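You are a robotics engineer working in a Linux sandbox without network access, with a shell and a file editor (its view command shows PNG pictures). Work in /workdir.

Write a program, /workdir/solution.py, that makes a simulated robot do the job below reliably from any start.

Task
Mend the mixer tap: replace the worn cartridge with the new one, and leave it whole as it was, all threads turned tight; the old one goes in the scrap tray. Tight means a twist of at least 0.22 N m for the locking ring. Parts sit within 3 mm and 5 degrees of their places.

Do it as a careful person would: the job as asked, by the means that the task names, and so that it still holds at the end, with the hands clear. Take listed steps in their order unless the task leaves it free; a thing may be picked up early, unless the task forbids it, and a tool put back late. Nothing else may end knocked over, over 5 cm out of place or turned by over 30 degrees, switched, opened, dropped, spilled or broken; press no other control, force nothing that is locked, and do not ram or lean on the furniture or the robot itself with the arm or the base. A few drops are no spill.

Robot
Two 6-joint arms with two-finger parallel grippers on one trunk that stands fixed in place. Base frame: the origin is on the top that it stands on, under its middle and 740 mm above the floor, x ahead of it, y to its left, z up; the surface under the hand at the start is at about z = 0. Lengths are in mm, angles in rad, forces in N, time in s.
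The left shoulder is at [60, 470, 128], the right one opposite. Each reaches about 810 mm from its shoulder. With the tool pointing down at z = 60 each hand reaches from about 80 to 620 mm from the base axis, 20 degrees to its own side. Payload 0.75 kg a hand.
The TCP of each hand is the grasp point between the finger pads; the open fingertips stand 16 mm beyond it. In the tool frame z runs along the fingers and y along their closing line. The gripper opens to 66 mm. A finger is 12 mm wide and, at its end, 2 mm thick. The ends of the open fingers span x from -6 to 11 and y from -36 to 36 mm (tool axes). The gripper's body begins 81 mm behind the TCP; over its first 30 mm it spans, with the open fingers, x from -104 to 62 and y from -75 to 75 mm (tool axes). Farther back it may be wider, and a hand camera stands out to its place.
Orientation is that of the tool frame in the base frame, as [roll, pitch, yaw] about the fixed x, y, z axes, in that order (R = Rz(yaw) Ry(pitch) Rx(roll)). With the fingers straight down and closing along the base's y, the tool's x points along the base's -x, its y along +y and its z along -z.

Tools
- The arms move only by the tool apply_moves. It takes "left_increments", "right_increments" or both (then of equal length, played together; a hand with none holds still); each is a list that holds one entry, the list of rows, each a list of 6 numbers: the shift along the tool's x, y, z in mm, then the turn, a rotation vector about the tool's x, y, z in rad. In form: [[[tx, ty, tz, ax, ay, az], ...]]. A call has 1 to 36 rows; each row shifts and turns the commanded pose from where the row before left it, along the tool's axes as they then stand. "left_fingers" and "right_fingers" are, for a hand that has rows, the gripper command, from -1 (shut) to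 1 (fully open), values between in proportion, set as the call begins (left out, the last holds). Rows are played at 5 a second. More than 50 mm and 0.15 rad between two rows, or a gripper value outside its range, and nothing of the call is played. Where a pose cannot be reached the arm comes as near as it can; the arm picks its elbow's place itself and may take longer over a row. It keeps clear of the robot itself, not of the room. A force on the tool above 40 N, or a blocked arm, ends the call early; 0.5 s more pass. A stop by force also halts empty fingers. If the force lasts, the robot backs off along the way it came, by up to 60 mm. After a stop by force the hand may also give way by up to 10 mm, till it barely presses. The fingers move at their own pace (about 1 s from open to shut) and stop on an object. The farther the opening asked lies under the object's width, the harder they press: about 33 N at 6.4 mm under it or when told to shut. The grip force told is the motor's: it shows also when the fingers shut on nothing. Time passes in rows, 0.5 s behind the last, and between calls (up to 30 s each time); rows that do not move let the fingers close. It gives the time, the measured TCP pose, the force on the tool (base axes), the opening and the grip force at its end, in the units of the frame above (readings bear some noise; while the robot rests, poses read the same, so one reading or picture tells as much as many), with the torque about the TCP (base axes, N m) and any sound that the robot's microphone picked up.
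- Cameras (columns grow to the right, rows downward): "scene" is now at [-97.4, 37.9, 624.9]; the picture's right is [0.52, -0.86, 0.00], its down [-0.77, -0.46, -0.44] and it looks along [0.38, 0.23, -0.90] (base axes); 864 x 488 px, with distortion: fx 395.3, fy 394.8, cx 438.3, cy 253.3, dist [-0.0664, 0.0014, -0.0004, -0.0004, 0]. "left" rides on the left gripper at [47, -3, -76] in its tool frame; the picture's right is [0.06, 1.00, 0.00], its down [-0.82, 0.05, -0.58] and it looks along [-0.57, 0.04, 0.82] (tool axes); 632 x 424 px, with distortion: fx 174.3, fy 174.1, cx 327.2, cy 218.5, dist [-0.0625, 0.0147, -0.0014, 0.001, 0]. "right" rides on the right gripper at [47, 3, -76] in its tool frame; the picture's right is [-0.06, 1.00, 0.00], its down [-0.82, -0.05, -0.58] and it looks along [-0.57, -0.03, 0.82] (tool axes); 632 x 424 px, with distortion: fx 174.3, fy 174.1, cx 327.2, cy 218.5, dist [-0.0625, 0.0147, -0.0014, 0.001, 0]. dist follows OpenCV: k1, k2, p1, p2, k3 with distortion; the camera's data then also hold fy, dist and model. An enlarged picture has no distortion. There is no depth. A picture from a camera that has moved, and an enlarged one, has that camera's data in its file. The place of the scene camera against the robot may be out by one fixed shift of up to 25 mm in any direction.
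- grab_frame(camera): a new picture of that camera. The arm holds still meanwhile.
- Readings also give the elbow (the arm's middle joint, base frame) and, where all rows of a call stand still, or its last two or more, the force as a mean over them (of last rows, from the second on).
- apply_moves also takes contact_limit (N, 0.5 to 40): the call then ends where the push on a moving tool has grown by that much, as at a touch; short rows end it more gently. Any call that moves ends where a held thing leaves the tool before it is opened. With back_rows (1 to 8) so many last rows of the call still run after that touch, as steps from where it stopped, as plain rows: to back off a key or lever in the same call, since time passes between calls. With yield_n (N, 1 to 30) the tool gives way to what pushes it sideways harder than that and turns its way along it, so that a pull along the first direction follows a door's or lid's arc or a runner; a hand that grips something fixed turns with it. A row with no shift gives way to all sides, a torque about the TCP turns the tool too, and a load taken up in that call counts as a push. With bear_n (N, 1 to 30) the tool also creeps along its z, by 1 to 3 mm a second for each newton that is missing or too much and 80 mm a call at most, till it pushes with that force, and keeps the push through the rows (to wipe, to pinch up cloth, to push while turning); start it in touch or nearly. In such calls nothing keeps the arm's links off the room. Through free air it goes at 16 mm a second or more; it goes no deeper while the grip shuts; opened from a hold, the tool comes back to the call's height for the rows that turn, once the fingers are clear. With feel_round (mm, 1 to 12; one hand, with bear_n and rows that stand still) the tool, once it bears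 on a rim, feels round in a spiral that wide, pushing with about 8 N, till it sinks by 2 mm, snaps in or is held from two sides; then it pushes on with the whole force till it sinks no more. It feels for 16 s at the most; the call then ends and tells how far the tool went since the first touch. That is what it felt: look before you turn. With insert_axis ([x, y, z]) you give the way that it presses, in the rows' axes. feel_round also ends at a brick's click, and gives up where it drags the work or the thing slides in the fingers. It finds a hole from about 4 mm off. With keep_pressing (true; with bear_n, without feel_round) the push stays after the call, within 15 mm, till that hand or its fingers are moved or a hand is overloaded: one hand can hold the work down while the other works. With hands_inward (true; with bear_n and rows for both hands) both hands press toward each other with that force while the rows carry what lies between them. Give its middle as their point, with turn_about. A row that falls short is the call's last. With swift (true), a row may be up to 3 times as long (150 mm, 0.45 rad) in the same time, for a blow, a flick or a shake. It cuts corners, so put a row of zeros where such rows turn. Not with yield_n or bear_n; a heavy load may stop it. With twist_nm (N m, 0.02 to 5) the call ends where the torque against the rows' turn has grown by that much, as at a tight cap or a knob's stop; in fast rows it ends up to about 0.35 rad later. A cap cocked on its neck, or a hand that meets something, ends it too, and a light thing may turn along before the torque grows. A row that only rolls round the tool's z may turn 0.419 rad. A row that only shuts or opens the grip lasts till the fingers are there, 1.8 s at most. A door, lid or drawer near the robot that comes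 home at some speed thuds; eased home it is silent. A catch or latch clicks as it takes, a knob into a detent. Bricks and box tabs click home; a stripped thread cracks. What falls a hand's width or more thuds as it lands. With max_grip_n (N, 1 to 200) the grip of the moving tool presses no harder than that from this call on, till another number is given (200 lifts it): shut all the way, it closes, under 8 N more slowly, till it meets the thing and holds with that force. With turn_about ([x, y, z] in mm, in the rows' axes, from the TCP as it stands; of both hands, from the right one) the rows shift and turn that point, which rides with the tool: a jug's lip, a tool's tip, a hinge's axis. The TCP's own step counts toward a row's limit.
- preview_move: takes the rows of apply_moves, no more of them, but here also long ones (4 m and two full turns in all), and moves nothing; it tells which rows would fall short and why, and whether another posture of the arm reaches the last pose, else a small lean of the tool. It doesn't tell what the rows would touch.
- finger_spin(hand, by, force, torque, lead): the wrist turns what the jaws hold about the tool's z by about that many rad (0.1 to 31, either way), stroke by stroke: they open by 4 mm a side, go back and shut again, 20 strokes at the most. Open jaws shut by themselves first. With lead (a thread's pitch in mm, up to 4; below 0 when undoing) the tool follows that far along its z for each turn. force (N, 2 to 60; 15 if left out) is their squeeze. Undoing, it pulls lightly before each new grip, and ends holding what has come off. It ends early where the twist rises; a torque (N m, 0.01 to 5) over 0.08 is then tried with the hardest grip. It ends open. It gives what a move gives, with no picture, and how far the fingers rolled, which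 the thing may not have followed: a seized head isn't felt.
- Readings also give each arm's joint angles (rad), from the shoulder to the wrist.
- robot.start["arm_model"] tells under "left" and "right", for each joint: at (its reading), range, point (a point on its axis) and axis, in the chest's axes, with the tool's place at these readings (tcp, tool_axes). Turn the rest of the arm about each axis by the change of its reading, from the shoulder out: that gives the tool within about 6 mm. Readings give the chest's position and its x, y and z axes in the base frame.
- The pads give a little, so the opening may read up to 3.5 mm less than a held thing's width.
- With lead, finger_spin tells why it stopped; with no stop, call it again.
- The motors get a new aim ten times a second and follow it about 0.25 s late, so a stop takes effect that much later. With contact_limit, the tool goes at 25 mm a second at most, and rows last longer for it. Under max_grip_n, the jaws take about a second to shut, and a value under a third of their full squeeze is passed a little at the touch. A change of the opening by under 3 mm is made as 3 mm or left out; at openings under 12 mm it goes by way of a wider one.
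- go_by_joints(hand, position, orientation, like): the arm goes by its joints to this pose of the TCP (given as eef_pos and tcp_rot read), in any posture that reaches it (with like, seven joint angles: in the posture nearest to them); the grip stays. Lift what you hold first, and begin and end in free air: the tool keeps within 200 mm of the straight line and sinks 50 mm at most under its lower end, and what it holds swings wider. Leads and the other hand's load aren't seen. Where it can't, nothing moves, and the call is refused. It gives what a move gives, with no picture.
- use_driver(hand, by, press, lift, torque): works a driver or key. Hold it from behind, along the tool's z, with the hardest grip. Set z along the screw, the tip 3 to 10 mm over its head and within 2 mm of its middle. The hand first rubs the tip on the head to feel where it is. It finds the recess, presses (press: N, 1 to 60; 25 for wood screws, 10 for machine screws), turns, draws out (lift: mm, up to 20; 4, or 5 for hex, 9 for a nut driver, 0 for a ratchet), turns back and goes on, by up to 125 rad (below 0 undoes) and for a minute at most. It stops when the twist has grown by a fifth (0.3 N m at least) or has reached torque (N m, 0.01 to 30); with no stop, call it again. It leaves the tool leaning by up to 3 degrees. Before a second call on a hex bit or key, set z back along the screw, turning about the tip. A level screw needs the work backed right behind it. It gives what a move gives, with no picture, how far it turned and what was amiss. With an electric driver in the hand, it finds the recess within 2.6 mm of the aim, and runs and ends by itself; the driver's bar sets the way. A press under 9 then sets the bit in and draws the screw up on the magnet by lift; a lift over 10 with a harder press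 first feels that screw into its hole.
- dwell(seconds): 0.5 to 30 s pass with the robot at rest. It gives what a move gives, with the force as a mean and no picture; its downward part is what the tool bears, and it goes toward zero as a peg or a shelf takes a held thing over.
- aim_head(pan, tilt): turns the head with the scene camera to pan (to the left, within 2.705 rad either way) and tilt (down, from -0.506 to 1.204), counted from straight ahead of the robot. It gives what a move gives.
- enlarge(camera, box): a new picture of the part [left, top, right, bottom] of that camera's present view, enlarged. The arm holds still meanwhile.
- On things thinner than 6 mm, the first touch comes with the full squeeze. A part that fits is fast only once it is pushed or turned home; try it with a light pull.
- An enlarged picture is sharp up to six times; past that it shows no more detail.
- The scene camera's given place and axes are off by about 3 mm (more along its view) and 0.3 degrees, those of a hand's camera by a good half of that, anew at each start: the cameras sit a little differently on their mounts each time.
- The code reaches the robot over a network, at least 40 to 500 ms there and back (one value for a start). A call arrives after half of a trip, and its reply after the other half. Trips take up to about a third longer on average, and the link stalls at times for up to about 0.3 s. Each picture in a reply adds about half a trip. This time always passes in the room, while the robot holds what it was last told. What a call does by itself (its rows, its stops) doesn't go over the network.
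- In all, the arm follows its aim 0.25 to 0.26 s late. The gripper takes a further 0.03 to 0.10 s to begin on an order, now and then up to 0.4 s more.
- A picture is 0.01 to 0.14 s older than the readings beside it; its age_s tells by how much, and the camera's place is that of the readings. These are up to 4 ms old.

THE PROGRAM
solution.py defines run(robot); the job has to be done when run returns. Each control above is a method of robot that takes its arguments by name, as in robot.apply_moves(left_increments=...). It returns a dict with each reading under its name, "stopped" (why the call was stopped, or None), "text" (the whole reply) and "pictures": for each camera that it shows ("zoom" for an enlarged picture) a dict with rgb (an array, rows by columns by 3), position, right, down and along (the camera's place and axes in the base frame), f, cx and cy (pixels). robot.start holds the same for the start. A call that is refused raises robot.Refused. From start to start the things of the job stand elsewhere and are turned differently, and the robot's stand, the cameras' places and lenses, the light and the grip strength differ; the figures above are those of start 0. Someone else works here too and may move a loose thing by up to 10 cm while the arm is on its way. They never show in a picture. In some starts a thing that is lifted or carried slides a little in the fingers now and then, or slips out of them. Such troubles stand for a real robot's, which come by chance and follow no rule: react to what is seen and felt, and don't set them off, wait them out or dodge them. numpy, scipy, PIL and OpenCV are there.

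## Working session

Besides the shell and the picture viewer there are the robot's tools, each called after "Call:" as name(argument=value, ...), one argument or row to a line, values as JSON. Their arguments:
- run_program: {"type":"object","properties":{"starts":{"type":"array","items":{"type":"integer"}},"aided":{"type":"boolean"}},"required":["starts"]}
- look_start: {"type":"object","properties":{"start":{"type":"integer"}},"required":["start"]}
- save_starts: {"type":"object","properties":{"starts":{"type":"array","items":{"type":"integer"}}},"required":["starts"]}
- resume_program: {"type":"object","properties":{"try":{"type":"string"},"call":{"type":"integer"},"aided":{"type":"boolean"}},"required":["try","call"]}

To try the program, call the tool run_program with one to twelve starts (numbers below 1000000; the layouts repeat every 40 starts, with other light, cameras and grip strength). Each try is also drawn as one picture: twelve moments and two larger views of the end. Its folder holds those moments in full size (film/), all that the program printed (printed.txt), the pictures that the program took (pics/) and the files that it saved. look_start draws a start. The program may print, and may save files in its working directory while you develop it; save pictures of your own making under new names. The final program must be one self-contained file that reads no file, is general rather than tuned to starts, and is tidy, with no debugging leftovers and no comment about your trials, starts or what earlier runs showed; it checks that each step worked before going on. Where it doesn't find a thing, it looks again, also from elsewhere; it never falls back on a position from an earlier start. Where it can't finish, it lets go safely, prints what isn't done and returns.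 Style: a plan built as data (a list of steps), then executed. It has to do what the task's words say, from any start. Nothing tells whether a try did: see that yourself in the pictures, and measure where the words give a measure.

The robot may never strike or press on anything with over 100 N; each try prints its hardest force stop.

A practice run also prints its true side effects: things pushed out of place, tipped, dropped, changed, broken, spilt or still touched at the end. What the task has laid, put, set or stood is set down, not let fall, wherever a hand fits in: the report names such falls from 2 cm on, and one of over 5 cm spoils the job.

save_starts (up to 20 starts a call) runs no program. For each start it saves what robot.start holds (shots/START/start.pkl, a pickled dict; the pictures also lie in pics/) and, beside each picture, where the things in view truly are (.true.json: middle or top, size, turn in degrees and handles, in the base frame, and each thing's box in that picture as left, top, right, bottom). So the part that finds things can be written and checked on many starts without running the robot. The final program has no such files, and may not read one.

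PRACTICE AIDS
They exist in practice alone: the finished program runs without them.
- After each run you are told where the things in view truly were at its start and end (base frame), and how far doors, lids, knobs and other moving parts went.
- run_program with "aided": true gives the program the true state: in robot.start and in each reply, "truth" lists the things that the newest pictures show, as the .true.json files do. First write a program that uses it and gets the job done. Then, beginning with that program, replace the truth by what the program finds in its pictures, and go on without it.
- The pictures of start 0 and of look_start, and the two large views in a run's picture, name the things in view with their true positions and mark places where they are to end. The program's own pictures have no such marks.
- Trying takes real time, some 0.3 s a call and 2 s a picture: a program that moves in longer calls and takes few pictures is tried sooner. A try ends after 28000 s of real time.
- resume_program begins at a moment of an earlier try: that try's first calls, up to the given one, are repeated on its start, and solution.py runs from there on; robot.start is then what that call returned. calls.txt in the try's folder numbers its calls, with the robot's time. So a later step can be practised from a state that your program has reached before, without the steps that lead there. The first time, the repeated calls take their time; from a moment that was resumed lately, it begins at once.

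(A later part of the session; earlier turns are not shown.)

```bash
cd /workdir && cat src/57_parts.py src/58_match.py src/59_fallen.py src/60_table.py
```

```text
# ---------------------------------------------------------------- the parts

STEEPEST = 0.72                     # the slant of the tool when it puts a part down


class Part:
    """A part of the tap: where it sits, how it looks and how it is held.

    seat is the height of its foot on the tap and clear the lift that frees it from there.
    grip is the height at which it is held, and width what the fingers then read.
    drums are its solid pieces, rims and corners its round and straight edges, flanks the drums whose sides stand out
    against the ground, and faces circles on it with the colour they have.
    Once it has fallen over, it shows its sides and under_rims too, and its cores have their colours from wherever
    they are seen. It is then held at one of its waists, clear of its spurs.
    """

    tilt_cost = 150                 # room, in mm per rad, that has to be gained by a slanting grip
    grip_yaws = np.radians(np.arange(0, 360, 15))
    corners, flanks, spurs = NO_EDGES, [], np.zeros((0, 4))
    attitudes = turns(range(0, 360, 10), [0], range(0, 181, 15))

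    def __init__(self, name):
        self.name = name
        self.hull = np.vstack([self.bounds(np.eye(4), 0.4), self.spurs[:, :3]])
        self.balls = balls([0, 0, self.radius / 2], [0, 0, max(self.height - self.radius, self.radius / 2)], self.radius + 2)

    def grip_at(self, pose, yaw, tilt=0.0):
        """The tool's pose for holding the part where it stands; yaw is counted from the part's own."""
        return pose @ pointing_down([0, 0, self.grip], yaw) @ frame([0, 0, 0], rotation([0, tilt, 0]))

    def contour(self, eye):
        """The edges that the part may show to an eye on any side of it."""
        return joined(self.rims, self.under_rims, flank_lines(eye, self.sides))

    def lowest(self, poses):
        return (poses[..., 2, :3] @ self.hull.T).min(-1) + poses[..., 2, 3]

    def alike(self, attitudes, attitude):
        """Whether the part looks about the same in each of some attitudes as in another one."""
        return length((attitudes - attitude) @ [0, 0, 1]) < 0.6

    def landing(self, held):
        """The attitude in which the part, held like this, is put down: on its foot, leaning if need be, or else on its side."""
        fingers = held[2, :3]
        slant = np.arccos(np.clip(-fingers[2], -1, 1))
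        lean = np.pi / 2 if slant > STEEPEST + 0.36 else max(slant - STEEPEST, 0)
        pose = frame([0, 0, 0], rotation(unit(np.cross(fingers, [0, 0, -1])) * lean))
        return raised(pose, -self.lowest(pose)) if lean else pose

    def tinted(self, view, pose):
        """Whether what stands at this pose has the part's tint, where a part of the same shape has another."""
        return True

    def blindness(self, yaw):
        """From 0 to 1, how badly the hand camera sees which way the part is turned in such a grip."""
        return 0.0

    def above(self, grip, gap):
        """The tool drawn back from a grip till the fingertips are that far over the part."""
        return backed(grip, self.height - self.grip + FINGERTIP + gap)

    def bounds(self, pose, margin):
        """Points round the part, for enlarging a picture."""
        return placed(pose, np.vstack([around([0, 0, z], radius + margin) for radius, *ends in self.drums for z in ends]))


class Lever(Part):
    seat, height, radius, clear = 155, 45, 22.5, 34
    grip, width, opening, grip_yaws = 23, 43.2, 64, [np.pi, 0]
    drums = [(20.3, 0, 34.9)]
    rims = circles((20.6, 35))
    corners = lines(0.65, *([[x, side * y, 36.1] for x, y in [(-3.05, 0.3), (3.05, 0.3), (3.05, 5), (-3.05, 5), (-3.05, 0.3)]]
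                          for side in (1, -1)))
    faces = {"grey": [(10, 35), (17, 35)]}
    middle, waists, sides = [25, 0, 25], [8, 12, 17], [(22.2, 0, 16), (21.3, 16, 33)]
    under_rims = circles((22.5, 0), (12.5, -0.2))
    arm = np.array([[22, 0, 29], [98, 0, 42.5]])
    cores = {"grey": np.vstack([circles((9, 10), (9, 25))[0][::4], np.linspace(*arm, 16)])}
    spurs = np.vstack([balls(*(arm + [0, 5, 0]), 3), balls(*(arm - [0, 5, 0]), 3)])
    attitudes = turns(range(0, 360, 6), [-35, 3, 40], range(0, 360, 45))

    def __init__(self, name):
        super().__init__(name)
        self.balls = np.vstack([self.balls, balls([20, 0, 32], [92, 0, 40], 11)])

    def alike(self, attitudes, attitude):
        return super().alike(attitudes, attitude) & (length((attitudes - attitude) @ [1, 0, 0]) < 0.25)

    def contour(self, eye):
        aside = np.sign(np.cross(self.arm[1] - self.arm[0], eye - self.arm[0])) * [0, 7.5, 2.5]
        tip = self.arm[1] + [aside, -aside]
        return joined(super().contour(eye), lines(1.6, self.arm + aside, self.arm - aside), lines(0.6, tip))


class Ring(Part):
    seat, height, radius, clear = 129, 25, 26.6, 60
    grip, width, opening = 21.5, 52, 66
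    drums = [(26.3, 0, 22.6)]
    rims = circles((26.6, 0), (26.6, 22.7), (24.1, 25.2), (12.5, 25.2))
    faces = {"brass": [(18, 25.2), (25.4, 24), (26.6, 12)]}
    middle, waists, sides = [0, 0, 12.5], [7, 12, 17], [(26.6, 0, 22.7)]
    under_rims = circles((22.3, -0.2))
    cores = {"brass": circles((23, 12))[0][::4]}


class Cartridge(Part):
    seat, height, radius, clear = 112, 68, 20.5, 44
    grip, width, opening, tilt_cost = 60, 20.5, 40, 25
    drums = [(17.2, 0, 36.9), (10.7, 37, 48.9), (4.7, 49, 66.4)]
    flanks = [(17.5, 14, 36), (4.9, 51, 66)]
    middle, waists, sides = [0, 0, 30], [22], [(17.5, 1, 37), (11.05, 38, 49), (4.9, 50, 66)]
    under_rims = circles((17, 0))
    attitudes = turns(range(0, 360, 10), [0], range(0, 121, 15))
    corners = lines(0.6, *([[x, side * y, 28] for x, y in [(-3.5, 17.4), (-3.5, 20.75), (3.5, 20.75), (3.5, 17.4)]]
                         for side in (1, -1)))

    def __init__(self, name, colour, band):
        super().__init__(name)
        self.rims = circles((17.5, band), (17.5, 37), (16.5, 38), (11.05, 38), (11.05, 49), (10, 50),
                               (4.9, 50), (4.9, 66.5), (3.5, 68))
        self.faces = {colour: [(14, 38)], "brass": [(3.5, 54), (3.5, 61), (3.5, 67)]}
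        self.cores = {colour: circles((9, 25))[0][::4], "brass": np.linspace([0, 0, 56], [0, 0, 66], 6)}

    def tinted(self, view, pose):
        shoulder = circles((14, 38))[0]
        shoulder = shoulder[~hidden(shoulder, (inverse(pose) @ view.pose)[:3, 3], self.drums)]
        tint = np.nanmedian(view.read(view.colours.redness + view.colours.yellowness, placed(pose, shoulder)))
        return tint < -0.55 if "blue" in self.faces else tint > -0.45

    def blindness(self, yaw):
        return np.cos(yaw) ** 2


MARK = np.array([[0, 0, HUB_TOP - Lever.seat]])
LEVER, RING = Lever("lever"), Ring("locking ring")
WORN, NEW = Cartridge("worn cartridge", "not_blue", 1), Cartridge("new cartridge", "blue", 12.5)


# ---------------------------------------------------------------- finding parts in pictures

GOOD_FIT = 0.58                     # the share of a part's outline that has to show in a picture


def nudged(pose, values):
    """A pose shifted and turned along its own axes."""
    return pose @ frame(values[:3], rotation(values[3:]))


def moved(pose, shifts, turns, pivot):
    """Copies of a pose, each turned about a point and shifted."""
    poses = np.tile(pose, (len(shifts), 1, 1))
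    turns = Rotation.from_rotvec(turns).as_matrix()
    poses[:, :3, :3] = turns @ pose[:3, :3]
    poses[:, :3, 3] = pivot + turns @ (pose[:3, 3] - pivot) + shifts
    return poses


def batches(poses):
    return np.array_split(poses, len(poses) // 1000 + 1)


class Match:
    """Lays the outline of a part over a picture."""

    def __init__(self, view, part):
        self.view, self.part = view, part
        self.mark = None            # the pixels of the lever's hot and cold mark
        self.slopes = {}
        log = np.log(view.rgb.astype(np.float32) + 12)
        self.channels = [log[..., 1], 1.5 * (log[..., 0] - log[..., 1]), 1.5 * (log[..., 1] - log[..., 2])]

    def grain(self, pose):
        """The size of a pixel at the part."""
        return length(placed(pose, [0, 0, self.part.height / 2]) - self.view.pose[:3, 3]) / self.view.focal[0]

    def _facing(self, pose, edges):
        """Those of the points, with their directions, that the part itself does not hide."""
        clear = ~hidden(edges[0], (inverse(pose) @ self.view.pose)[:3, 3], self.part.drums)
        return edges[0][clear], edges[1][clear]

    def _round_edges(self, pose):
        return joined(self.part.rims, flank_lines((inverse(pose) @ self.view.pose)[:3, 3], self.part.flanks))

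    def _visible(self, pose, edges):
        points, tangents = self._facing(pose, edges)
        clear = self.view.read(self.view.covered, placed(pose, points)) == 0
        return points[clear], tangents[clear]

    def _steps(self, blur):
        """The squares and the product of the picture's slopes along its rows and columns."""
        blur = max(1.0, round(2 * blur) / 2)
        if blur not in self.slopes:
            smooth = [cv2.GaussianBlur(channel, (0, 0), blur) for channel in self.channels]
            down, right = np.array([np.gradient(channel) for channel in smooth]).transpose(1, 0, 2, 3) * 2.5 * blur
            steps = self.slopes[blur] = np.dstack([(right * right).sum(0), (right * down).sum(0), (down * down).sum(0)])
            steps[self.view.covered > 0] = steps[[0, -1]] = steps[:, [0, -1]] = 0
        return self.slopes[blur]

    def _worth(self, steps, points, tangents):
        """For each point, from -1 to 1, how well the picture shows an edge that runs its way."""
        pixels = self.view.pixels(points)
        x, y = np.moveaxis(unit(self.view.pixels(points + 0.1 * tangents) - pixels), -1, 0)
        column, row = np.moveaxis(np.clip(pixels.round().astype(int), 0, self.view.size - 1), -1, 0)
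        xx, xy, yy = np.moveaxis(steps[row, column], -1, 0)
        across, along = np.sqrt(np.abs([xx * y * y - 2 * xy * x * y + yy * x * x, xx * x * x + 2 * xy * x * y + yy * y * y]))
        return (across - along) / (across + along + 0.15)

    def roundness(self, pose, poses, step):
        """How well the round edges fit at each of these poses, which lie near pose and about step apart."""
        points, tangents = (values[::3] for values in self._facing(pose, self._round_edges(pose)))
        steps = self._steps(0.5 * step / self.grain(pose))
        return self._worth(steps, each_placed(poses, points), tangents @ poses[:, :3, :3].swapaxes(1, 2)).mean(1)

    def likeness(self, pose, poses):
        """For each of these poses near pose, the share of the part's least fitting face that has its colour."""
        eye, shares = (inverse(pose) @ self.view.pose)[:3, 3], []
        for colour, sizes in self.part.faces.items():
            points = circles(*sizes)[0][::4]
            points = points[~hidden(points, eye, [drum for drum in self.part.drums if drum[1] > sizes[0][1] - 2])]
            pixels = self.view.pixels(each_placed(poses, points))
            open_to_view = sample(self.view.covered, pixels) == 0
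            right = open_to_view & (sample(getattr(self.view.colours, colour), pixels) > 0.5)
            shares.append(right.sum(1) / np.maximum(open_to_view.sum(1), 0.3 * len(points)))
        return np.min(shares, axis=0)

    def fits(self, pose, poses, step):
        """How well the part fits at each of these poses, which lie near pose and about step apart."""
        scores = self.roundness(pose, poses, step) + 0.4 * self.likeness(pose, poses)
        if self.mark is None:
            return scores
        off = length(self.view.pixels(each_placed(poses, MARK))[:, 0] - self.mark.mean(0))
        return scores - 0.2 * off * self.grain(pose) / step

    def best_place(self, pose, axes, reaches):
        """The pose at which the round edges fit best, searched from coarse to fine.

        The reaches are: along the first and the second of the axes, along the line of sight, and round the second axis.
        """
        middle, units = placed(pose, [0, 0, 0.7 * self.part.height]), np.array([1, 1, 2.5, 0.035])
        ways = np.array([axes[:3, 0], axes[:3, 1], unit(middle - self.view.pose[:3, 3])])
        values = lattice(*(span(reach, 2) for reach in reaches / units))
        for step in (2, 1, 0.5):
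            poses = moved(pose, (values * units)[:, :3] @ ways, (values * units)[:, 3:] * ways[1], middle)
            scores = np.concatenate([self.fits(pose, batch, step) for batch in batches(poses)])
            near = lattice(*([-0.5, 0, 0.5] if reach else [0] for reach in reaches)) * step
            values = np.unique((values[np.argsort(-scores)[:50], None] + near).reshape(-1, 4), axis=0)
        return poses[scores.argmax()]

    def improved(self, pose, turn):
        """How well the part fits after a random search round a pose, with about this turn per mm, and its pose then."""
        chance = np.random.default_rng(0)
        for step in np.repeat([2, 1.2, 0.7], 3):
            middle, noise = placed(pose, self.part.middle), chance.normal(0, step, (300, 7)) * chance.random((300, 1))
            poses = moved(pose, noise[:, :3] + 3 * noise[:, 6:] * unit(middle - self.view.pose[:3, 3]), noise[:, 3:6] * turn, middle)
            scores = self.fits(pose, poses, step)
            pose = poses[scores.argmax()]
        return scores.max(), pose

    def best_turn(self, pose, reach, doubt=0.0):
        """The pose turned about its axis so that the straight edges fit best."""
        if self.mark is not None:
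            seen = mark_pose(self.view, self.mark, placed(pose, MARK)[0, 2])
            return pose @ upright([0, 0, 0], yaw_of(seen) - yaw_of(pose))
        steps, best = self._steps(0.25 / self.grain(pose)), (-np.inf, pose)
        for yaw in span(reach, 0.02) if len(self.part.corners[0]) else []:
            turned = pose @ upright([0, 0, 0], yaw)
            points, tangents = self._visible(turned, self.part.corners)
            worth = self._worth(steps, placed(turned, points), tangents @ turned[:3, :3].T).sum() / np.sqrt(len(points) + 10)
            best = max(best, (worth - doubt * abs(yaw), turned), key=lambda option: option[0])
        return best[1]

    def refine(self, pose, spread):
        """The pose that fits best, about spread away along the part's axes, and the share of the outline that it explains."""
        def misses(values):
            return edges.misses(inverse(nudged(pose, values)) @ self.view.pose)

        values = np.zeros(6)
        outline = joined(self._round_edges(pose), self.part.corners)
        for reach in np.maximum(np.array([1.0, 0.6, 0.4]) / self.grain(pose), 2).round():
            points, tangents = self._visible(nudged(pose, values), outline)
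            if len(points) < 50:
                return pose, 0.0
            edges = Edges(self.view, inverse(nudged(pose, values)) @ self.view.pose, points, tangents, self.channels, reach, 0.06)
            values = robust_fit(misses, values, np.array(spread, float), reach / 3)
        return nudged(pose, values), np.sum(np.abs(misses(values)) < max(1.0, 0.25 / self.grain(pose))) / len(points)

    def candidates(self, near, reach, count):
        """The places within reach of a pose that look most like the part standing there."""
        step = max(2.5, 2 * self.grain(near))
        shifts = lattice(span(reach, step), span(reach, step), [0])
        poses = moved(near, shifts, 0 * shifts, 0)
        scores = np.concatenate([self.likeness(near, batch) + 1.5 * self.roundness(near, batch, step) for batch in batches(poses)])
        for _ in range(count):
            best = poses[scores.argmax()]
            scores[length(poses[:, :3, 3] - best[:3, 3]) < 25] = -np.inf
            yield best

    def standing(self, pose, reach, rise, lean=0.01):
        """The part's pose if it stands upright within reach of this one and within rise of its height; else None."""
        if self.part is LEVER:
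            top = placed(pose, MARK)[0]
            self.mark = find_mark(self.view, top, reach + rise + 15)
            if self.mark is None:
                return None
            pose, reach = frame(mark_pose(self.view, self.mark, top[2])[:3, 3] - top) @ pose, 1
        pose = self.best_place(pose, np.eye(4), [reach, reach, 1.2 * rise, 0])
        if lean > 0.03:
            pose = self.improved(pose, lean)[1]
        pose, share = self.refine(self.best_turn(pose, np.pi / 2), [3, 3, 3, lean, lean, 0.1])
        return pose if share > GOOD_FIT and pose[2, 2] > 0.98 and self.part.tinted(self.view, pose) else None

    def in_fingers(self, tool, held):
        """The part's pose if the fingers hold it about like this; it may have slid and swung between them."""
        pose = tool @ held
        if self.part is LEVER:
            self.mark = find_mark(self.view, placed(pose, MARK)[0], 25)
        poses = [pose, self.best_place(pose, tool, [14, 2, 15, 0.36])]
        turn = 0.3 * (self.part.blindness(yaw_of(held)) < 0.7)
        fits = [self.refine(self.best_turn(pose, turn, 5), [3, 3, 3, 0.03, 0.03, 0.05]) for pose in poses]
        pose, share = max(fits, key=lambda fit: fit[1])
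        return pose if share > GOOD_FIT else None


FALLEN_FIT = 0.45


class FallenMatch(Match):
    """Lays the outline of a part that may lie any way up over a picture. It lies on a floor, give or take some slack."""

    def __init__(self, view, part, floor, slack):
        super().__init__(view, part)
        self.floor, self.slack = floor, slack

    def _contour(self, pose):
        return (values[::3] for values in self._facing(pose, self.part.contour((inverse(pose) @ self.view.pose)[:3, 3])))

    def colouring(self, poses):
        """For each pose, the share of the least fitting of the part's cores that has its colour."""
        cells = {colour: np.clip(self.view.pixels(each_placed(poses, points)).astype(int), 0, self.view.size - 1)
                 for colour, points in self.part.cores.items()}
        return np.min([getattr(self.view.colours, colour)[at[..., 1], at[..., 0]].mean(1) for colour, at in cells.items()], axis=0)

    def fits(self, pose, poses, step):
        points, tangents = self._contour(pose)
        steps = self._steps(0.5 * step / self.grain(pose))
        worth = self._worth(steps, each_placed(poses, points), tangents @ poses[:, :3, :3].swapaxes(1, 2))
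        astray = np.maximum(np.abs(self.part.lowest(poses) - self.floor) - self.slack, 0)
        return worth.mean(1) + 0.2 * self.colouring(poses) - 0.05 * astray

    def guesses(self, attitudes, place, reach):
        """For each attitude, the pose with the part's middle within reach of a place that fits best, and a score for it."""
        view, grain = self.view, self.grain(frame(place))
        xx, xy, yy = np.moveaxis(self._steps(1.2 / grain), -1, 0)
        margin = int(reach / grain) + 1
        edges = np.pad(np.complex64((yy - xx - 2j * xy) / (xx + yy + 0.01)), margin)    # with twice their direction as phase
        shifts, stride = (lattice(span(reach, 2), span(reach, 2)) / grain).astype(int), [1, edges.shape[1]]
        for axes in attitudes:
            pose = frame(place - axes @ self.part.middle, axes)
            pose = raised(pose, self.floor - self.part.lowest(pose))
            middle, (points, tangents) = placed(pose, self.part.middle), self._contour(pose)
            pixels = view.pixels(placed(pose, points))
            along = np.complex64(unit(view.pixels(placed(pose, points + 0.1 * tangents)) - pixels) @ [1, -1j])
            cells = (np.clip(pixels.round().astype(int), 0, view.size - 1) + margin) @ stride
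            worth = (edges.take(cells + (shifts @ stride)[:, None]) @ along ** 2).real
            pose = frame(view.on_level(view.pixels(middle) + shifts[worth.argmax()], middle[2])[0] - middle) @ pose
            yield pose, worth.max() / len(points) + 0.3 * self.colouring(pose[None])[0]


def fallen_pose(matches, attitudes, place, reach):
    """How well a fallen part fits some pictures in the best of these attitudes, and its pose."""
    poses, scores = zip(*(zip(*match.guesses(attitudes, place, reach)) for match in matches))
    scores, fits = np.sum(scores, axis=0), []
    while len(fits) < 5 and scores.max() > -np.inf:
        best = scores.argmax()
        worths, found = zip(*(match.improved(each[best], 0.04) for match, each in zip(matches, poses)))
        found = np.array(found)
        fits.append((np.mean(worths), frame(found[:, :3, 3].mean(0), Rotation.from_matrix(found[:, :3, :3]).mean().as_matrix())))
        scores[matches[0].part.alike(attitudes, attitudes[best])] = -np.inf
    return max(fits, key=lambda fit: fit[0])


# ---------------------------------------------------------------- keeping clear

TAP_BALLS = np.vstack([balls([0, 0, 60], [0, 0, 165], 26), balls([0, 0, 75], [192, 0, 124], 12),
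                       balls([192, 0, 124], [192, 0, 102], 11)]
                      + [balls([-65, y, 20], [65, y, 20], 26) for y in range(-55, 56, 22)])
POST_BALLS = np.vstack([balls([0, 0, 0], [0, 0, 35], 45), balls([0, 0, 40], [-160, 0, 560], 30)])
TRAY = np.array([70.0, 50.0])       # half sizes
TRAY_FLOOR, TRAY_RIM = 4.0, 24.0
RIM_BALLS = np.vstack([balls([*TRAY * [x, y], 15], [*TRAY * [-y, x], 15], 6) for x, y in product((1, -1), (1, -1))])


def clearance(tool, opening, obstacles):
    """The least gap between the obstacles and the hand, on its way along its axis to this pose."""
    x, y, z = placed(inverse(tool), obstacles[:, :3]).T
    back = np.clip(FINGERTIP - z, 0, 97)
    fingers = [np.maximum(-2 - 0.17 * back - x, x - 9 - 0.21 * back), np.abs(y) - opening / 2 - 3 - 0.41 * back, z - FINGERTIP]
    body = [np.maximum(-104 - x, x - 62), np.abs(y) - 75, z + 81]
    camera = [np.abs(x - 47) - 20, np.abs(y) - 22, z + 58]
    boxes = np.array([fingers, body, camera]).transpose(0, 2, 1)
    return (length(np.maximum(boxes, 0)) + np.minimum(boxes.max(2), 0) - obstacles[:, 3]).min()


def hand_height(tool):
    """How high the lowest point of the open hand is."""
    return placed(tool, np.vstack([lattice([-2, 9], [-36, 36], [FINGERTIP]), lattice([-108, 66], [-79, 79], [-78])]))[:, 2].min()


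def rod_clearance(middle, direction, radius, obstacles):
    """The least gap between the obstacles and a thing that is drawn away in this direction."""
    offsets = obstacles[:, :3] - middle
    return (length(offsets - np.maximum(offsets @ direction, 0)[:, None] * direction) - obstacles[:, 3] - radius).min()


class Table:
    """Where the table top is bare, and how high the unknown things on it may stand."""

    def __init__(self, views, tap):
        self.plan, self.bare, self.first = Plan([250, 0], 650, 5, 0), 0, views
        self.update(views)
        low = cv2.dilate(self._seen(views, "red", "blue"), np.ones((7, 7)))
        near_tap = np.all(np.abs(placed(inverse(tap), self.plan.points)[..., :2]) < BLOCK + 30, axis=2)
        regions = cv2.connectedComponents(low | (self.bare > 0) | near_tap)[1]
        unknown = (regions != regions[near_tap][0]).astype(np.uint8)
        height = np.minimum(2.75 * cv2.distanceTransform(unknown, cv2.DIST_L2, 5) * self.plan.cell, 270)
        slopes = (height > 40) & (cv2.erode(height, np.ones((5, 5))) < 270)
        tops = np.dstack([self.plan.points[..., :2], height, np.full(height.shape, 4.0)])
        self.unknown = tops[::2, ::2][slopes[::2, ::2]]
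        self.fixed = np.vstack([self.unknown, POST_BALLS, balls_at(tap, TAP_BALLS)])

    def _seen(self, views, *colours):
        """Where one of the pictures shows one of these colours."""
        maps = [self.plan.map(view, getattr(view.colours, colour)) for view, colour in product(views, colours)]
        return (np.max(maps, axis=0) > 0.5).astype(np.uint8)

    def update(self, views):
        """Take in new pictures. Where an arm hides the table, what was seen before holds."""
        arm = cv2.dilate(cv2.erode(self._seen(views, "dark", "grey"), np.ones((13, 13))), np.ones((25, 25)))
        bare = self._seen(views, "wood") | arm & (self.bare > 0)
        self.bare = cv2.distanceTransform(cv2.morphologyEx(bare, cv2.MORPH_CLOSE, np.ones((5, 5))), cv2.DIST_L2, 5) * self.plan.cell

    def newcomers(self, views):
        """The middles of the small patches in which new pictures show something that the first ones did not."""
        changed = False
        for view, first in zip(views, self.first):
            now, before = (np.dstack([each.read(image, self.plan.points) for image in each.colours.tones]) for each in (view, first))
            changed |= (length(now - before) > 0.3) & (length(now) > 0.3) & (view.read(view.covered, self.plan.points) == 0)
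        patches = blobs(cv2.morphologyEx(changed.astype(np.uint8), cv2.MORPH_OPEN, np.ones((3, 3))), 12)
        return [self.plan.points[0, 0] + self.plan.cell * np.r_[patch.mean(0), 0] for patch in patches if len(patch) < 500]

    def room(self, places):
        """How far these places are from the nearest spot that is not bare table."""
        return np.nan_to_num(sample(self.bare, (places[..., :2] - self.plan.points[0, 0, :2]) / self.plan.cell))

    def passable(self, start, end):
        """Whether a thing can be carried straight from one place to the other."""
        tall = self.unknown[self.unknown[:, 2] > 140, :2]
        return all(length(tall - place).min(initial=1e3) > 70 for place in np.linspace(start[:2], end[:2], 15))


def find_tray(view, near, reach):
    """The pose of the red tray within reach of a pose, or None. The picture may show only a part of it."""
    red = (view.colours.redness > 0.27) & (view.colours.yellowness < 0.12) & (view.covered == 0)
    for blob in blobs(red, 150)[:4]:
        plan = Plan(np.median(view.on_level(blob[::7], TRAY_RIM), axis=0), 170, 3, TRAY_RIM)
        votes = plan.map(view, (1.0 - view.covered) * (2.0 * red - 1))
        pose, _ = plan.best_rectangle(votes, -0.6 * votes, TRAY, 15, np.radians(np.arange(0, 180, 5)))
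        inside = votes[np.all(np.abs(placed(inverse(pose), plan.points)[..., :2]) < TRAY, axis=2)]
        if np.sum(inside > 0) > 0.8 * max(np.sum(inside != 0), 0.3 * len(inside)) and length((pose - near)[:2, 3]) < reach:
            return at_height(pose, TRAY_FLOOR)
    return None
```

```bash
cd /workdir && sed -n 1,340p src/70_job.py
```

```text
# ---------------------------------------------------------------- the job

TRAVEL = 232.0                      # height of the tool between places
TILTS = [0.0, 0.17, -0.17, 0.34, -0.34, 0.5, -0.5]
PITCH = 2.0 / (2 * np.pi)           # of the ring's thread, per rad
THREAD = 6.0                        # the ring's way from the start of the thread to its seat
STROKE = 2.7                        # the last joint turns this far to either side on the ring
TIGHT = 0.48                        # N m as read: 0.22, the wrist's own friction and a margin


def best_first(options):
    """The things in pairs of a score and a thing, from the highest score down."""
    return [thing for _, thing in sorted(options, key=lambda option: -option[0])]


class Job:
    def __init__(self, robot):
        self.head = Head(robot)
        self.hands = [Hand(robot, side) for side in ("left", "right")]
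        self.hand = None            # the one that works at the tap
        self.tap = self.table = self.tray = None
        self.places = {}            # where the parts that are off the tap were last seen
        self.fallen = set()         # those of them that may not stand on their feet

    def seat(self, part):
        return raised(self.tap, part.seat)

    def other(self, hand):
        return self.hands[hand is self.hands[0]]

    def lose(self, part, pose):
        """Note that a part has fallen from about this pose."""
        self.places[part] = upright([*pose[:2, 3], 0])
        self.fallen.add(part)

    # -- looking

    def spot(self, eye, part, near, reach):
        """The pose of a part that stands within reach of a place, as one camera sees it from where it is; or None."""
        rise, lean = (9, 0.01) if eye is self.hand else (24, 0.05)
        whole = eye.look() if reach > 150 else eye.look(part.bounds(near, reach))
        for guess in Match(whole, part).candidates(near, reach, 3):
            pose = Match(eye.look(part.bounds(guess, 25)), part).standing(guess, 8, rise, lean)
            if pose is not None:
                return pose
        return None

    def over(self, hand, place, wrists):
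        """Poses of the hand, with its last joint at these angles, from which it looks down on a place."""
        toward = place[:2] - hand.chain.shoulder
        near = hand.chain.shoulder + unit(toward) * np.clip(length(toward), 250, 520)
        near = POST + unit(near - POST) * max(length(near - POST), 165)
        tools = [pointing_down([*near, TRAVEL], hand.yaw_for(near, wrist)) for wrist in wrists]
        return [tool for tool in tools if clearance(tool, 66, self.table.fixed) > 10]

    def lookouts(self, hand, part):
        """Poses of the hand from which a part may be seen, each with a place and a reach to search."""
        if part in self.places:
            near = self.places[part]
            for grip in islice(self.grips(hand, part, near), 1):
                yield backed(grip, TRAVEL - 20 - grip[2, 3]), near, 125
        seen = self.spot(self.head, part, self.tap, 450)
        places = [pose[:3, 3] for pose in (seen, self.places.get(part)) if pose is not None]
        for place in places + [self.tap[:3, 3], *around(self.tap[:3, 3], 200)[::2]]:
            for tool in self.over(hand, place, (np.pi - 0.3, 1, -1)):
                yield tool, upright([*place[:2], 0]), 220

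    def search(self, hand, part):
        for tool, near, reach in self.lookouts(hand, part):
            hand.travel(tool, TRAVEL)
            pose = self.spot(hand, part, near, reach)
            if pose is not None:
                self.places[part] = pose if hand is self.hand or near[2, 3] > 20 else hand.level_by(pose)
                return
        self.fallen.add(part)
        raise Trouble("the %s is not to be found" % part.name)

    def see_on_tap(self, part, wrist=None):
        """The pose of a part on the tap in the frame of its seat, or None. With a wrist angle, the hand goes there first."""
        hand, seat = self.hand, self.seat(part)
        for change in (0, 1.0):
            if wrist is not None or change:
                wrist = hand.angles[5] if wrist is None else wrist
                tool = part.grip_at(seat, self.yaw_on_tap(wrist - change * np.sign(wrist + 0.01)))
                hand.travel(part.above(tool, 12), TRAVEL if length((hand.tool - seat)[:2, 3]) > 15 else 0)
            pose = Match(hand.look(part.bounds(raised(seat, 8), 18)), part).standing(raised(seat, 9), 3, 15)
            if pose is not None:
                return inverse(seat) @ pose
        return None

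    def is_on_tap(self, part):
        """Whether a part is on the tap. If it left the fingers there, this is looked at."""
        if part not in self.places:
            return True
        if self.hand.part is part or length((self.places[part] - self.tap)[:2, 3]) > 40:
            return False
        self.use(self.hand)
        self.hand.fingers(part.opening)
        self.hand.travel(pointing_down([*self.tap[:2, 3], TRAVEL + 5], self.hand.yaw_for(self.tap[:2, 3], 0)), TRAVEL)
        if self.see_on_tap(part) is None:
            return False
        del self.places[part]
        self.fallen.discard(part)
        return True

    def is_seated(self, part, play):
        """Whether a part is seen on the tap, the right way round and no more than play over its seat."""
        seen = self.see_on_tap(part, None if length((self.hand.tool - self.tap)[:2, 3]) < 15 else 0)
        if seen is None:
            self.lose(part, self.tap)
            return False
        return seen[2, 3] < play and (part is not LEVER or abs(yaw_of(seen)) < 0.065)

    def check_hold(self, hand):
        """Measure how the part lies in the fingers now. False if that cannot be seen."""
        part = hand.part
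        for margin in (12, 30):
            pose = Match(hand.look(part.bounds(hand.tool @ hand.held, margin)), part).in_fingers(hand.tool, hand.held)
            if pose is not None:
                hand.held = inverse(hand.tool) @ pose
                return True
            if hand.fingers(0) < 4:
                raise Trouble("the %s slipped out" % part.name)
        return False

    def see_tray(self, views):
        for view in views:
            tray = find_tray(view, self.tap, 600) if self.tray is None else find_tray(view, self.tray, 160)
            if tray is not None:
                self.tray = tray
                return True
        return False

    def see_tray_under(self, hand):
        view = hand.look()
        if hand.part is not None:
            view.cover(balls_at(hand.tool @ hand.held, hand.part.balls))
        return self.see_tray([view])

    # -- choosing

    def obstacles(self, but):
        loose = [balls_at(pose, part.balls) for part, pose in self.places.items() if part is not but]
        return np.vstack([self.table.fixed, *loose])

    def grips(self, hand, part, pose):
        """The tool poses in which the hand can take a part from where it stands, the best first."""
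        obstacles, found = self.obstacles(part), []
        obstacles = obstacles[(length(obstacles[:, :2] - pose[:2, 3]) < 260) & (obstacles[:, 2] > pose[2, 3] - 15)]
        obstacles = np.vstack([obstacles, [0, 0, -1e3, 0]])
        for tilt in TILTS:
            for yaw in part.grip_yaws:
                grip = part.grip_at(pose, yaw, tilt)
                gap = min(clearance(grip, part.opening, obstacles), 22,
                          10 + rod_clearance(placed(pose, [0, 0, 2 * part.radius]), -grip[:3, 2], part.radius, obstacles))
                wrist = wrapped(yaw_of(grip) - hand.yaw_for(grip[:2, 3], 0))
                if gap > 0 and abs(wrist) < 2.95:
                    found.append((gap - part.tilt_cost * abs(tilt) - abs(wrist) - 6 * part.blindness(yaw), grip))
        return (grip for grip in best_first(found) if hand.gets_to(grip, TRAVEL))

    def can_take(self, hand, part):
        self.use(hand)
        return next(self.grips(hand, part, self.places[part]), None) is not None

    def parking(self, part, hands):
        """Free places on the table that these hands reach, the best first."""
        self.table.update(self.head.survey())
        places = self.table.plan.points[::4, ::4].reshape(-1, 3)
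        room = np.minimum(self.table.room(places), cKDTree(self.obstacles(part)[:, :2]).query(places[:, :2])[0] - 25)
        score = np.minimum(room, 95) - 0.1 * length(places - self.tap[:3, 3]) - 0.3 * np.maximum(200 - length(places[:, :2] - POST), 0)
        for hand in hands:
            distance = length(places[:, :2] - hand.chain.shoulder)
            score -= 0.2 * np.maximum(distance - 430, 0) + 1e3 * ((distance < 220) | (distance > 560) | (room < 45))
        return (places[k] for k in np.argsort(-score)[:60] if score[k] > -500 and self.table.passable(places[k], self.tap[:3, 3]))

    def tray_places(self):
        """Places on the tray's floor, from its middle outward."""
        return placed(self.tray, sorted(([x, y, 0] for x in span(30, 15) for y in span(12, 12)), key=length))

    def in_tray(self, pose, margin):
        return bool(np.all(np.abs((inverse(self.tray) @ pose)[:2, 3]) < TRAY - margin))

    def stance(self, hand, part, held, places):
        """The best pose for putting down a part, held like this, at the first of these places that has room for it."""
        obstacles, landing = self.obstacles(part), part.landing(held)
        nearest = cKDTree(obstacles[:, :2])
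        for least, place in product((12, 3), places):
            found = []
            for wrist in np.arange(-2.4, 2.5, 0.4):
                pose = upright(place, hand.yaw_for(place, wrist) - yaw_of(landing @ inverse(held))) @ landing
                tool, own = pose @ inverse(held), balls_at(pose, part.balls)
                gap = min(clearance(tool, part.opening, obstacles), rod_clearance(place, [0, 0, 1], part.radius, obstacles) + 4, 40)
                if place[2] == 0:
                    gap = min(gap, (self.table.room(own) - own[:, 3]).min(), (nearest.query(own[:, :2])[0] - own[:, 3] - 25).min())
                if gap > least:
                    handy = pose[:2, 2] @ unit(hand.chain.shoulder - place[:2])     # lying with its top toward the arm
                    found.append((gap + 20 * handy - 2 * abs(wrist - hand.angles[5]) - abs(wrist), pose))
            for pose in best_first(found):
                if hand.gets_to(pose @ inverse(held), TRAVEL):
                    return pose
        return None

    def yaw_on_tap(self, wrist):
        """The tool's yaw against the tap when the last joint stands at wrist."""
        return self.hand.yaw_for(self.tap[:2, 3], wrist) - yaw_of(self.tap)

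    # -- handling

    def withdraw(self, hand):
        if length((hand.home - hand.tool)[:3, 3]) > 60:
            hand.travel(hand.home, TRAVEL + 10)

    def use(self, hand):
        """Get a hand ready for work, with the other one out of its way."""
        self.withdraw(self.other(hand))
        if not hand.measured:
            Calibration(hand).add_fingers(hand.look(finger_edges(hand.width)[0]))

    def grasp(self, hand, part, pose, grip):
        """From just above a part at a pose, go down to a grip and shut the fingers."""
        hand.settle(part.above(grip, 8), 0.8)
        if hand.lower(grip, 4, slanting=True):
            if hand.tool[2, 3] > grip[2, 3] + 5:
                raise Trouble("the fingers met something at the %s" % part.name)
            grip = at_height(grip, hand.tool[2, 3] + 2)
        for _ in range(4):
            hand.settle(grip, 0.8, 1.3)
            excess = hand.fingers(0) - part.width
            if abs(excess) < 2.5:
                hand.held = inverse(hand.tool) @ pose
                return
            if hand.width < 4:
                break
            hand.fingers(part.opening)
            grip = backed(grip, 2 * np.sign(excess))        # the parts are wider toward the foot
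        raise Trouble("the fingers missed the %s" % part.name)

    def let_go(self, hand, part):
        hand.fingers(max(part.opening, hand.width + 20))
        hand.part = None
        hand.move(part.above(hand.tool, 12), 6)

    def carry(self, hand, pose):
        """Take the carried part to a pose, and see there how it lies in the fingers."""
        hand.travel(pose @ inverse(hand.held), TRAVEL + max(0, hand.held[2, 3] - 62))
        return self.check_hold(hand)

    def set_down(self, hand, pose):
        """Stand the carried part, which hangs over a pose, there."""
        part = hand.part
        hand.move(raised(pose, 12) @ inverse(hand.held), 6)
        hand.settle(raised(pose, 10) @ inverse(hand.held), 1.5, 3)
        if not hand.lower(raised(pose, -12) @ inverse(hand.held), 2) or (hand.tool @ hand.held)[2, 3] > pose[2, 3] + 8:
            raise Trouble("the %s did not come down on its foot" % part.name)
        hand.press(0)
        self.places[part] = upright([*(hand.tool @ hand.held)[:2, 3], pose[2, 3]], yaw_of(hand.tool @ hand.held))
        self.let_go(hand, part)

    def put_aside(self, hand, hands):
        pose = self.stance(hand, hand.part, hand.held, self.parking(hand.part, hands))
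        if pose is None:
            raise Trouble("there is no room for the %s" % hand.part.name)
        self.carry(hand, raised(pose, 30))
        self.set_down(hand, pose)

    def pick(self, hand, part):
        """Find a part and lift it. False if it has to be looked for again or stands out of this hand's reach."""
        self.use(hand)
        hand.fingers(part.opening)
        self.search(hand, part)
        pose = self.places[part]
        grip = next(self.grips(hand, part, pose), None)
        if grip is None:
            return False
        high = backed(grip, TRAVEL - 20 - grip[2, 3])
        hand.travel(high, 0 if length((high - hand.tool)[:2, 3]) < 20 else TRAVEL)
        hand.move(part.above(grip, 16))
        seen = Match(hand.look(part.bounds(pose, 18)), part).standing(pose, 9, 6, 0.01 if hand is self.hand else 0.03)
        if seen is None:
            hand.move(high)
            return False
        self.places[part] = seen
        turn = wrapped(yaw_of(seen) - yaw_of(pose)) if part is LEVER else 0
        self.grasp(hand, part, seen, upright(seen[:3, 3], turn) @ frame(-pose[:3, 3]) @ grip)
        hand.part = part
        hand.move(backed(hand.tool, 8), 3)
        hand.move(backed(hand.tool, 30 if abs(grip[2, 2]) > 0.995 else 110))
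        self.check_hold(hand)
        return True

    def fetch(self, hand, part):
        """Get a part into this hand from wherever it is, by way of the other hand if need be."""
        other = self.other(hand)
        for _ in range(8):
            if hand.part is part:
                return
            if other.part is part:
                self.put_aside(other, self.hands)
            elif self.is_on_tap(part):
                self.take_off(part)
            elif part in self.fallen:
                self.stand_up(part)
            elif not self.can_take(hand, part) and self.can_take(other, part):
                self.pick(other, part)
            else:
                self.pick(hand, part)
        raise Trouble("the %s cannot be picked up" % part.name)

    def grip_on_tap(self, part, wrist):
        """Take hold of a part on the tap, with the last joint as near to wrist as may be. Gives its height over its seat."""
        hand = self.hand
        self.use(hand)
        hand.fingers(part.opening)

        def wrist_for(yaw):
            """The wrist angle that suits the part when it is turned by yaw."""
            return wrist if part is RING else wrist + wrapped(yaw - self.yaw_on_tap(wrist), np.pi)

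        seen = self.see_on_tap(part, wrist_for(0))
        if seen is None:
            raise Trouble("the %s is not to be seen on the tap" % part.name)
        pose = self.seat(part) @ upright([0, 0, seen[2, 3]], yaw_of(seen))
        grip = part.grip_at(at_height(self.tap, pose[2, 3]), self.yaw_on_tap(wrist_for(yaw_of(seen))))
        if length(difference(part.above(grip, 12), hand.tool)[3:]) > 0.1:
            hand.travel(part.above(grip, 12), 0)
        self.grasp(hand, part, pose, grip)
        return seen[2, 3]

    def take_new_hold(self, wrist, rise):
        """Open, swing the last joint round and take hold of the ring, which stands that far over its seat, again."""
        hand, pose = self.hand, raised(self.seat(RING), rise)
        hand.press(0)
        hand.fingers(RING.opening)
        hand.roll(hand.angles[5] - wrist, pace=0.41)
        hand.settle(RING.grip_at(pose, self.yaw_on_tap(wrist)), 1.0, 2.0)
        if abs(hand.fingers(0) - RING.width) > 3:
            raise Trouble("the fingers missed the locking ring")
        hand.held = inverse(hand.tool) @ pose

    def pull_loose(self, part):
```

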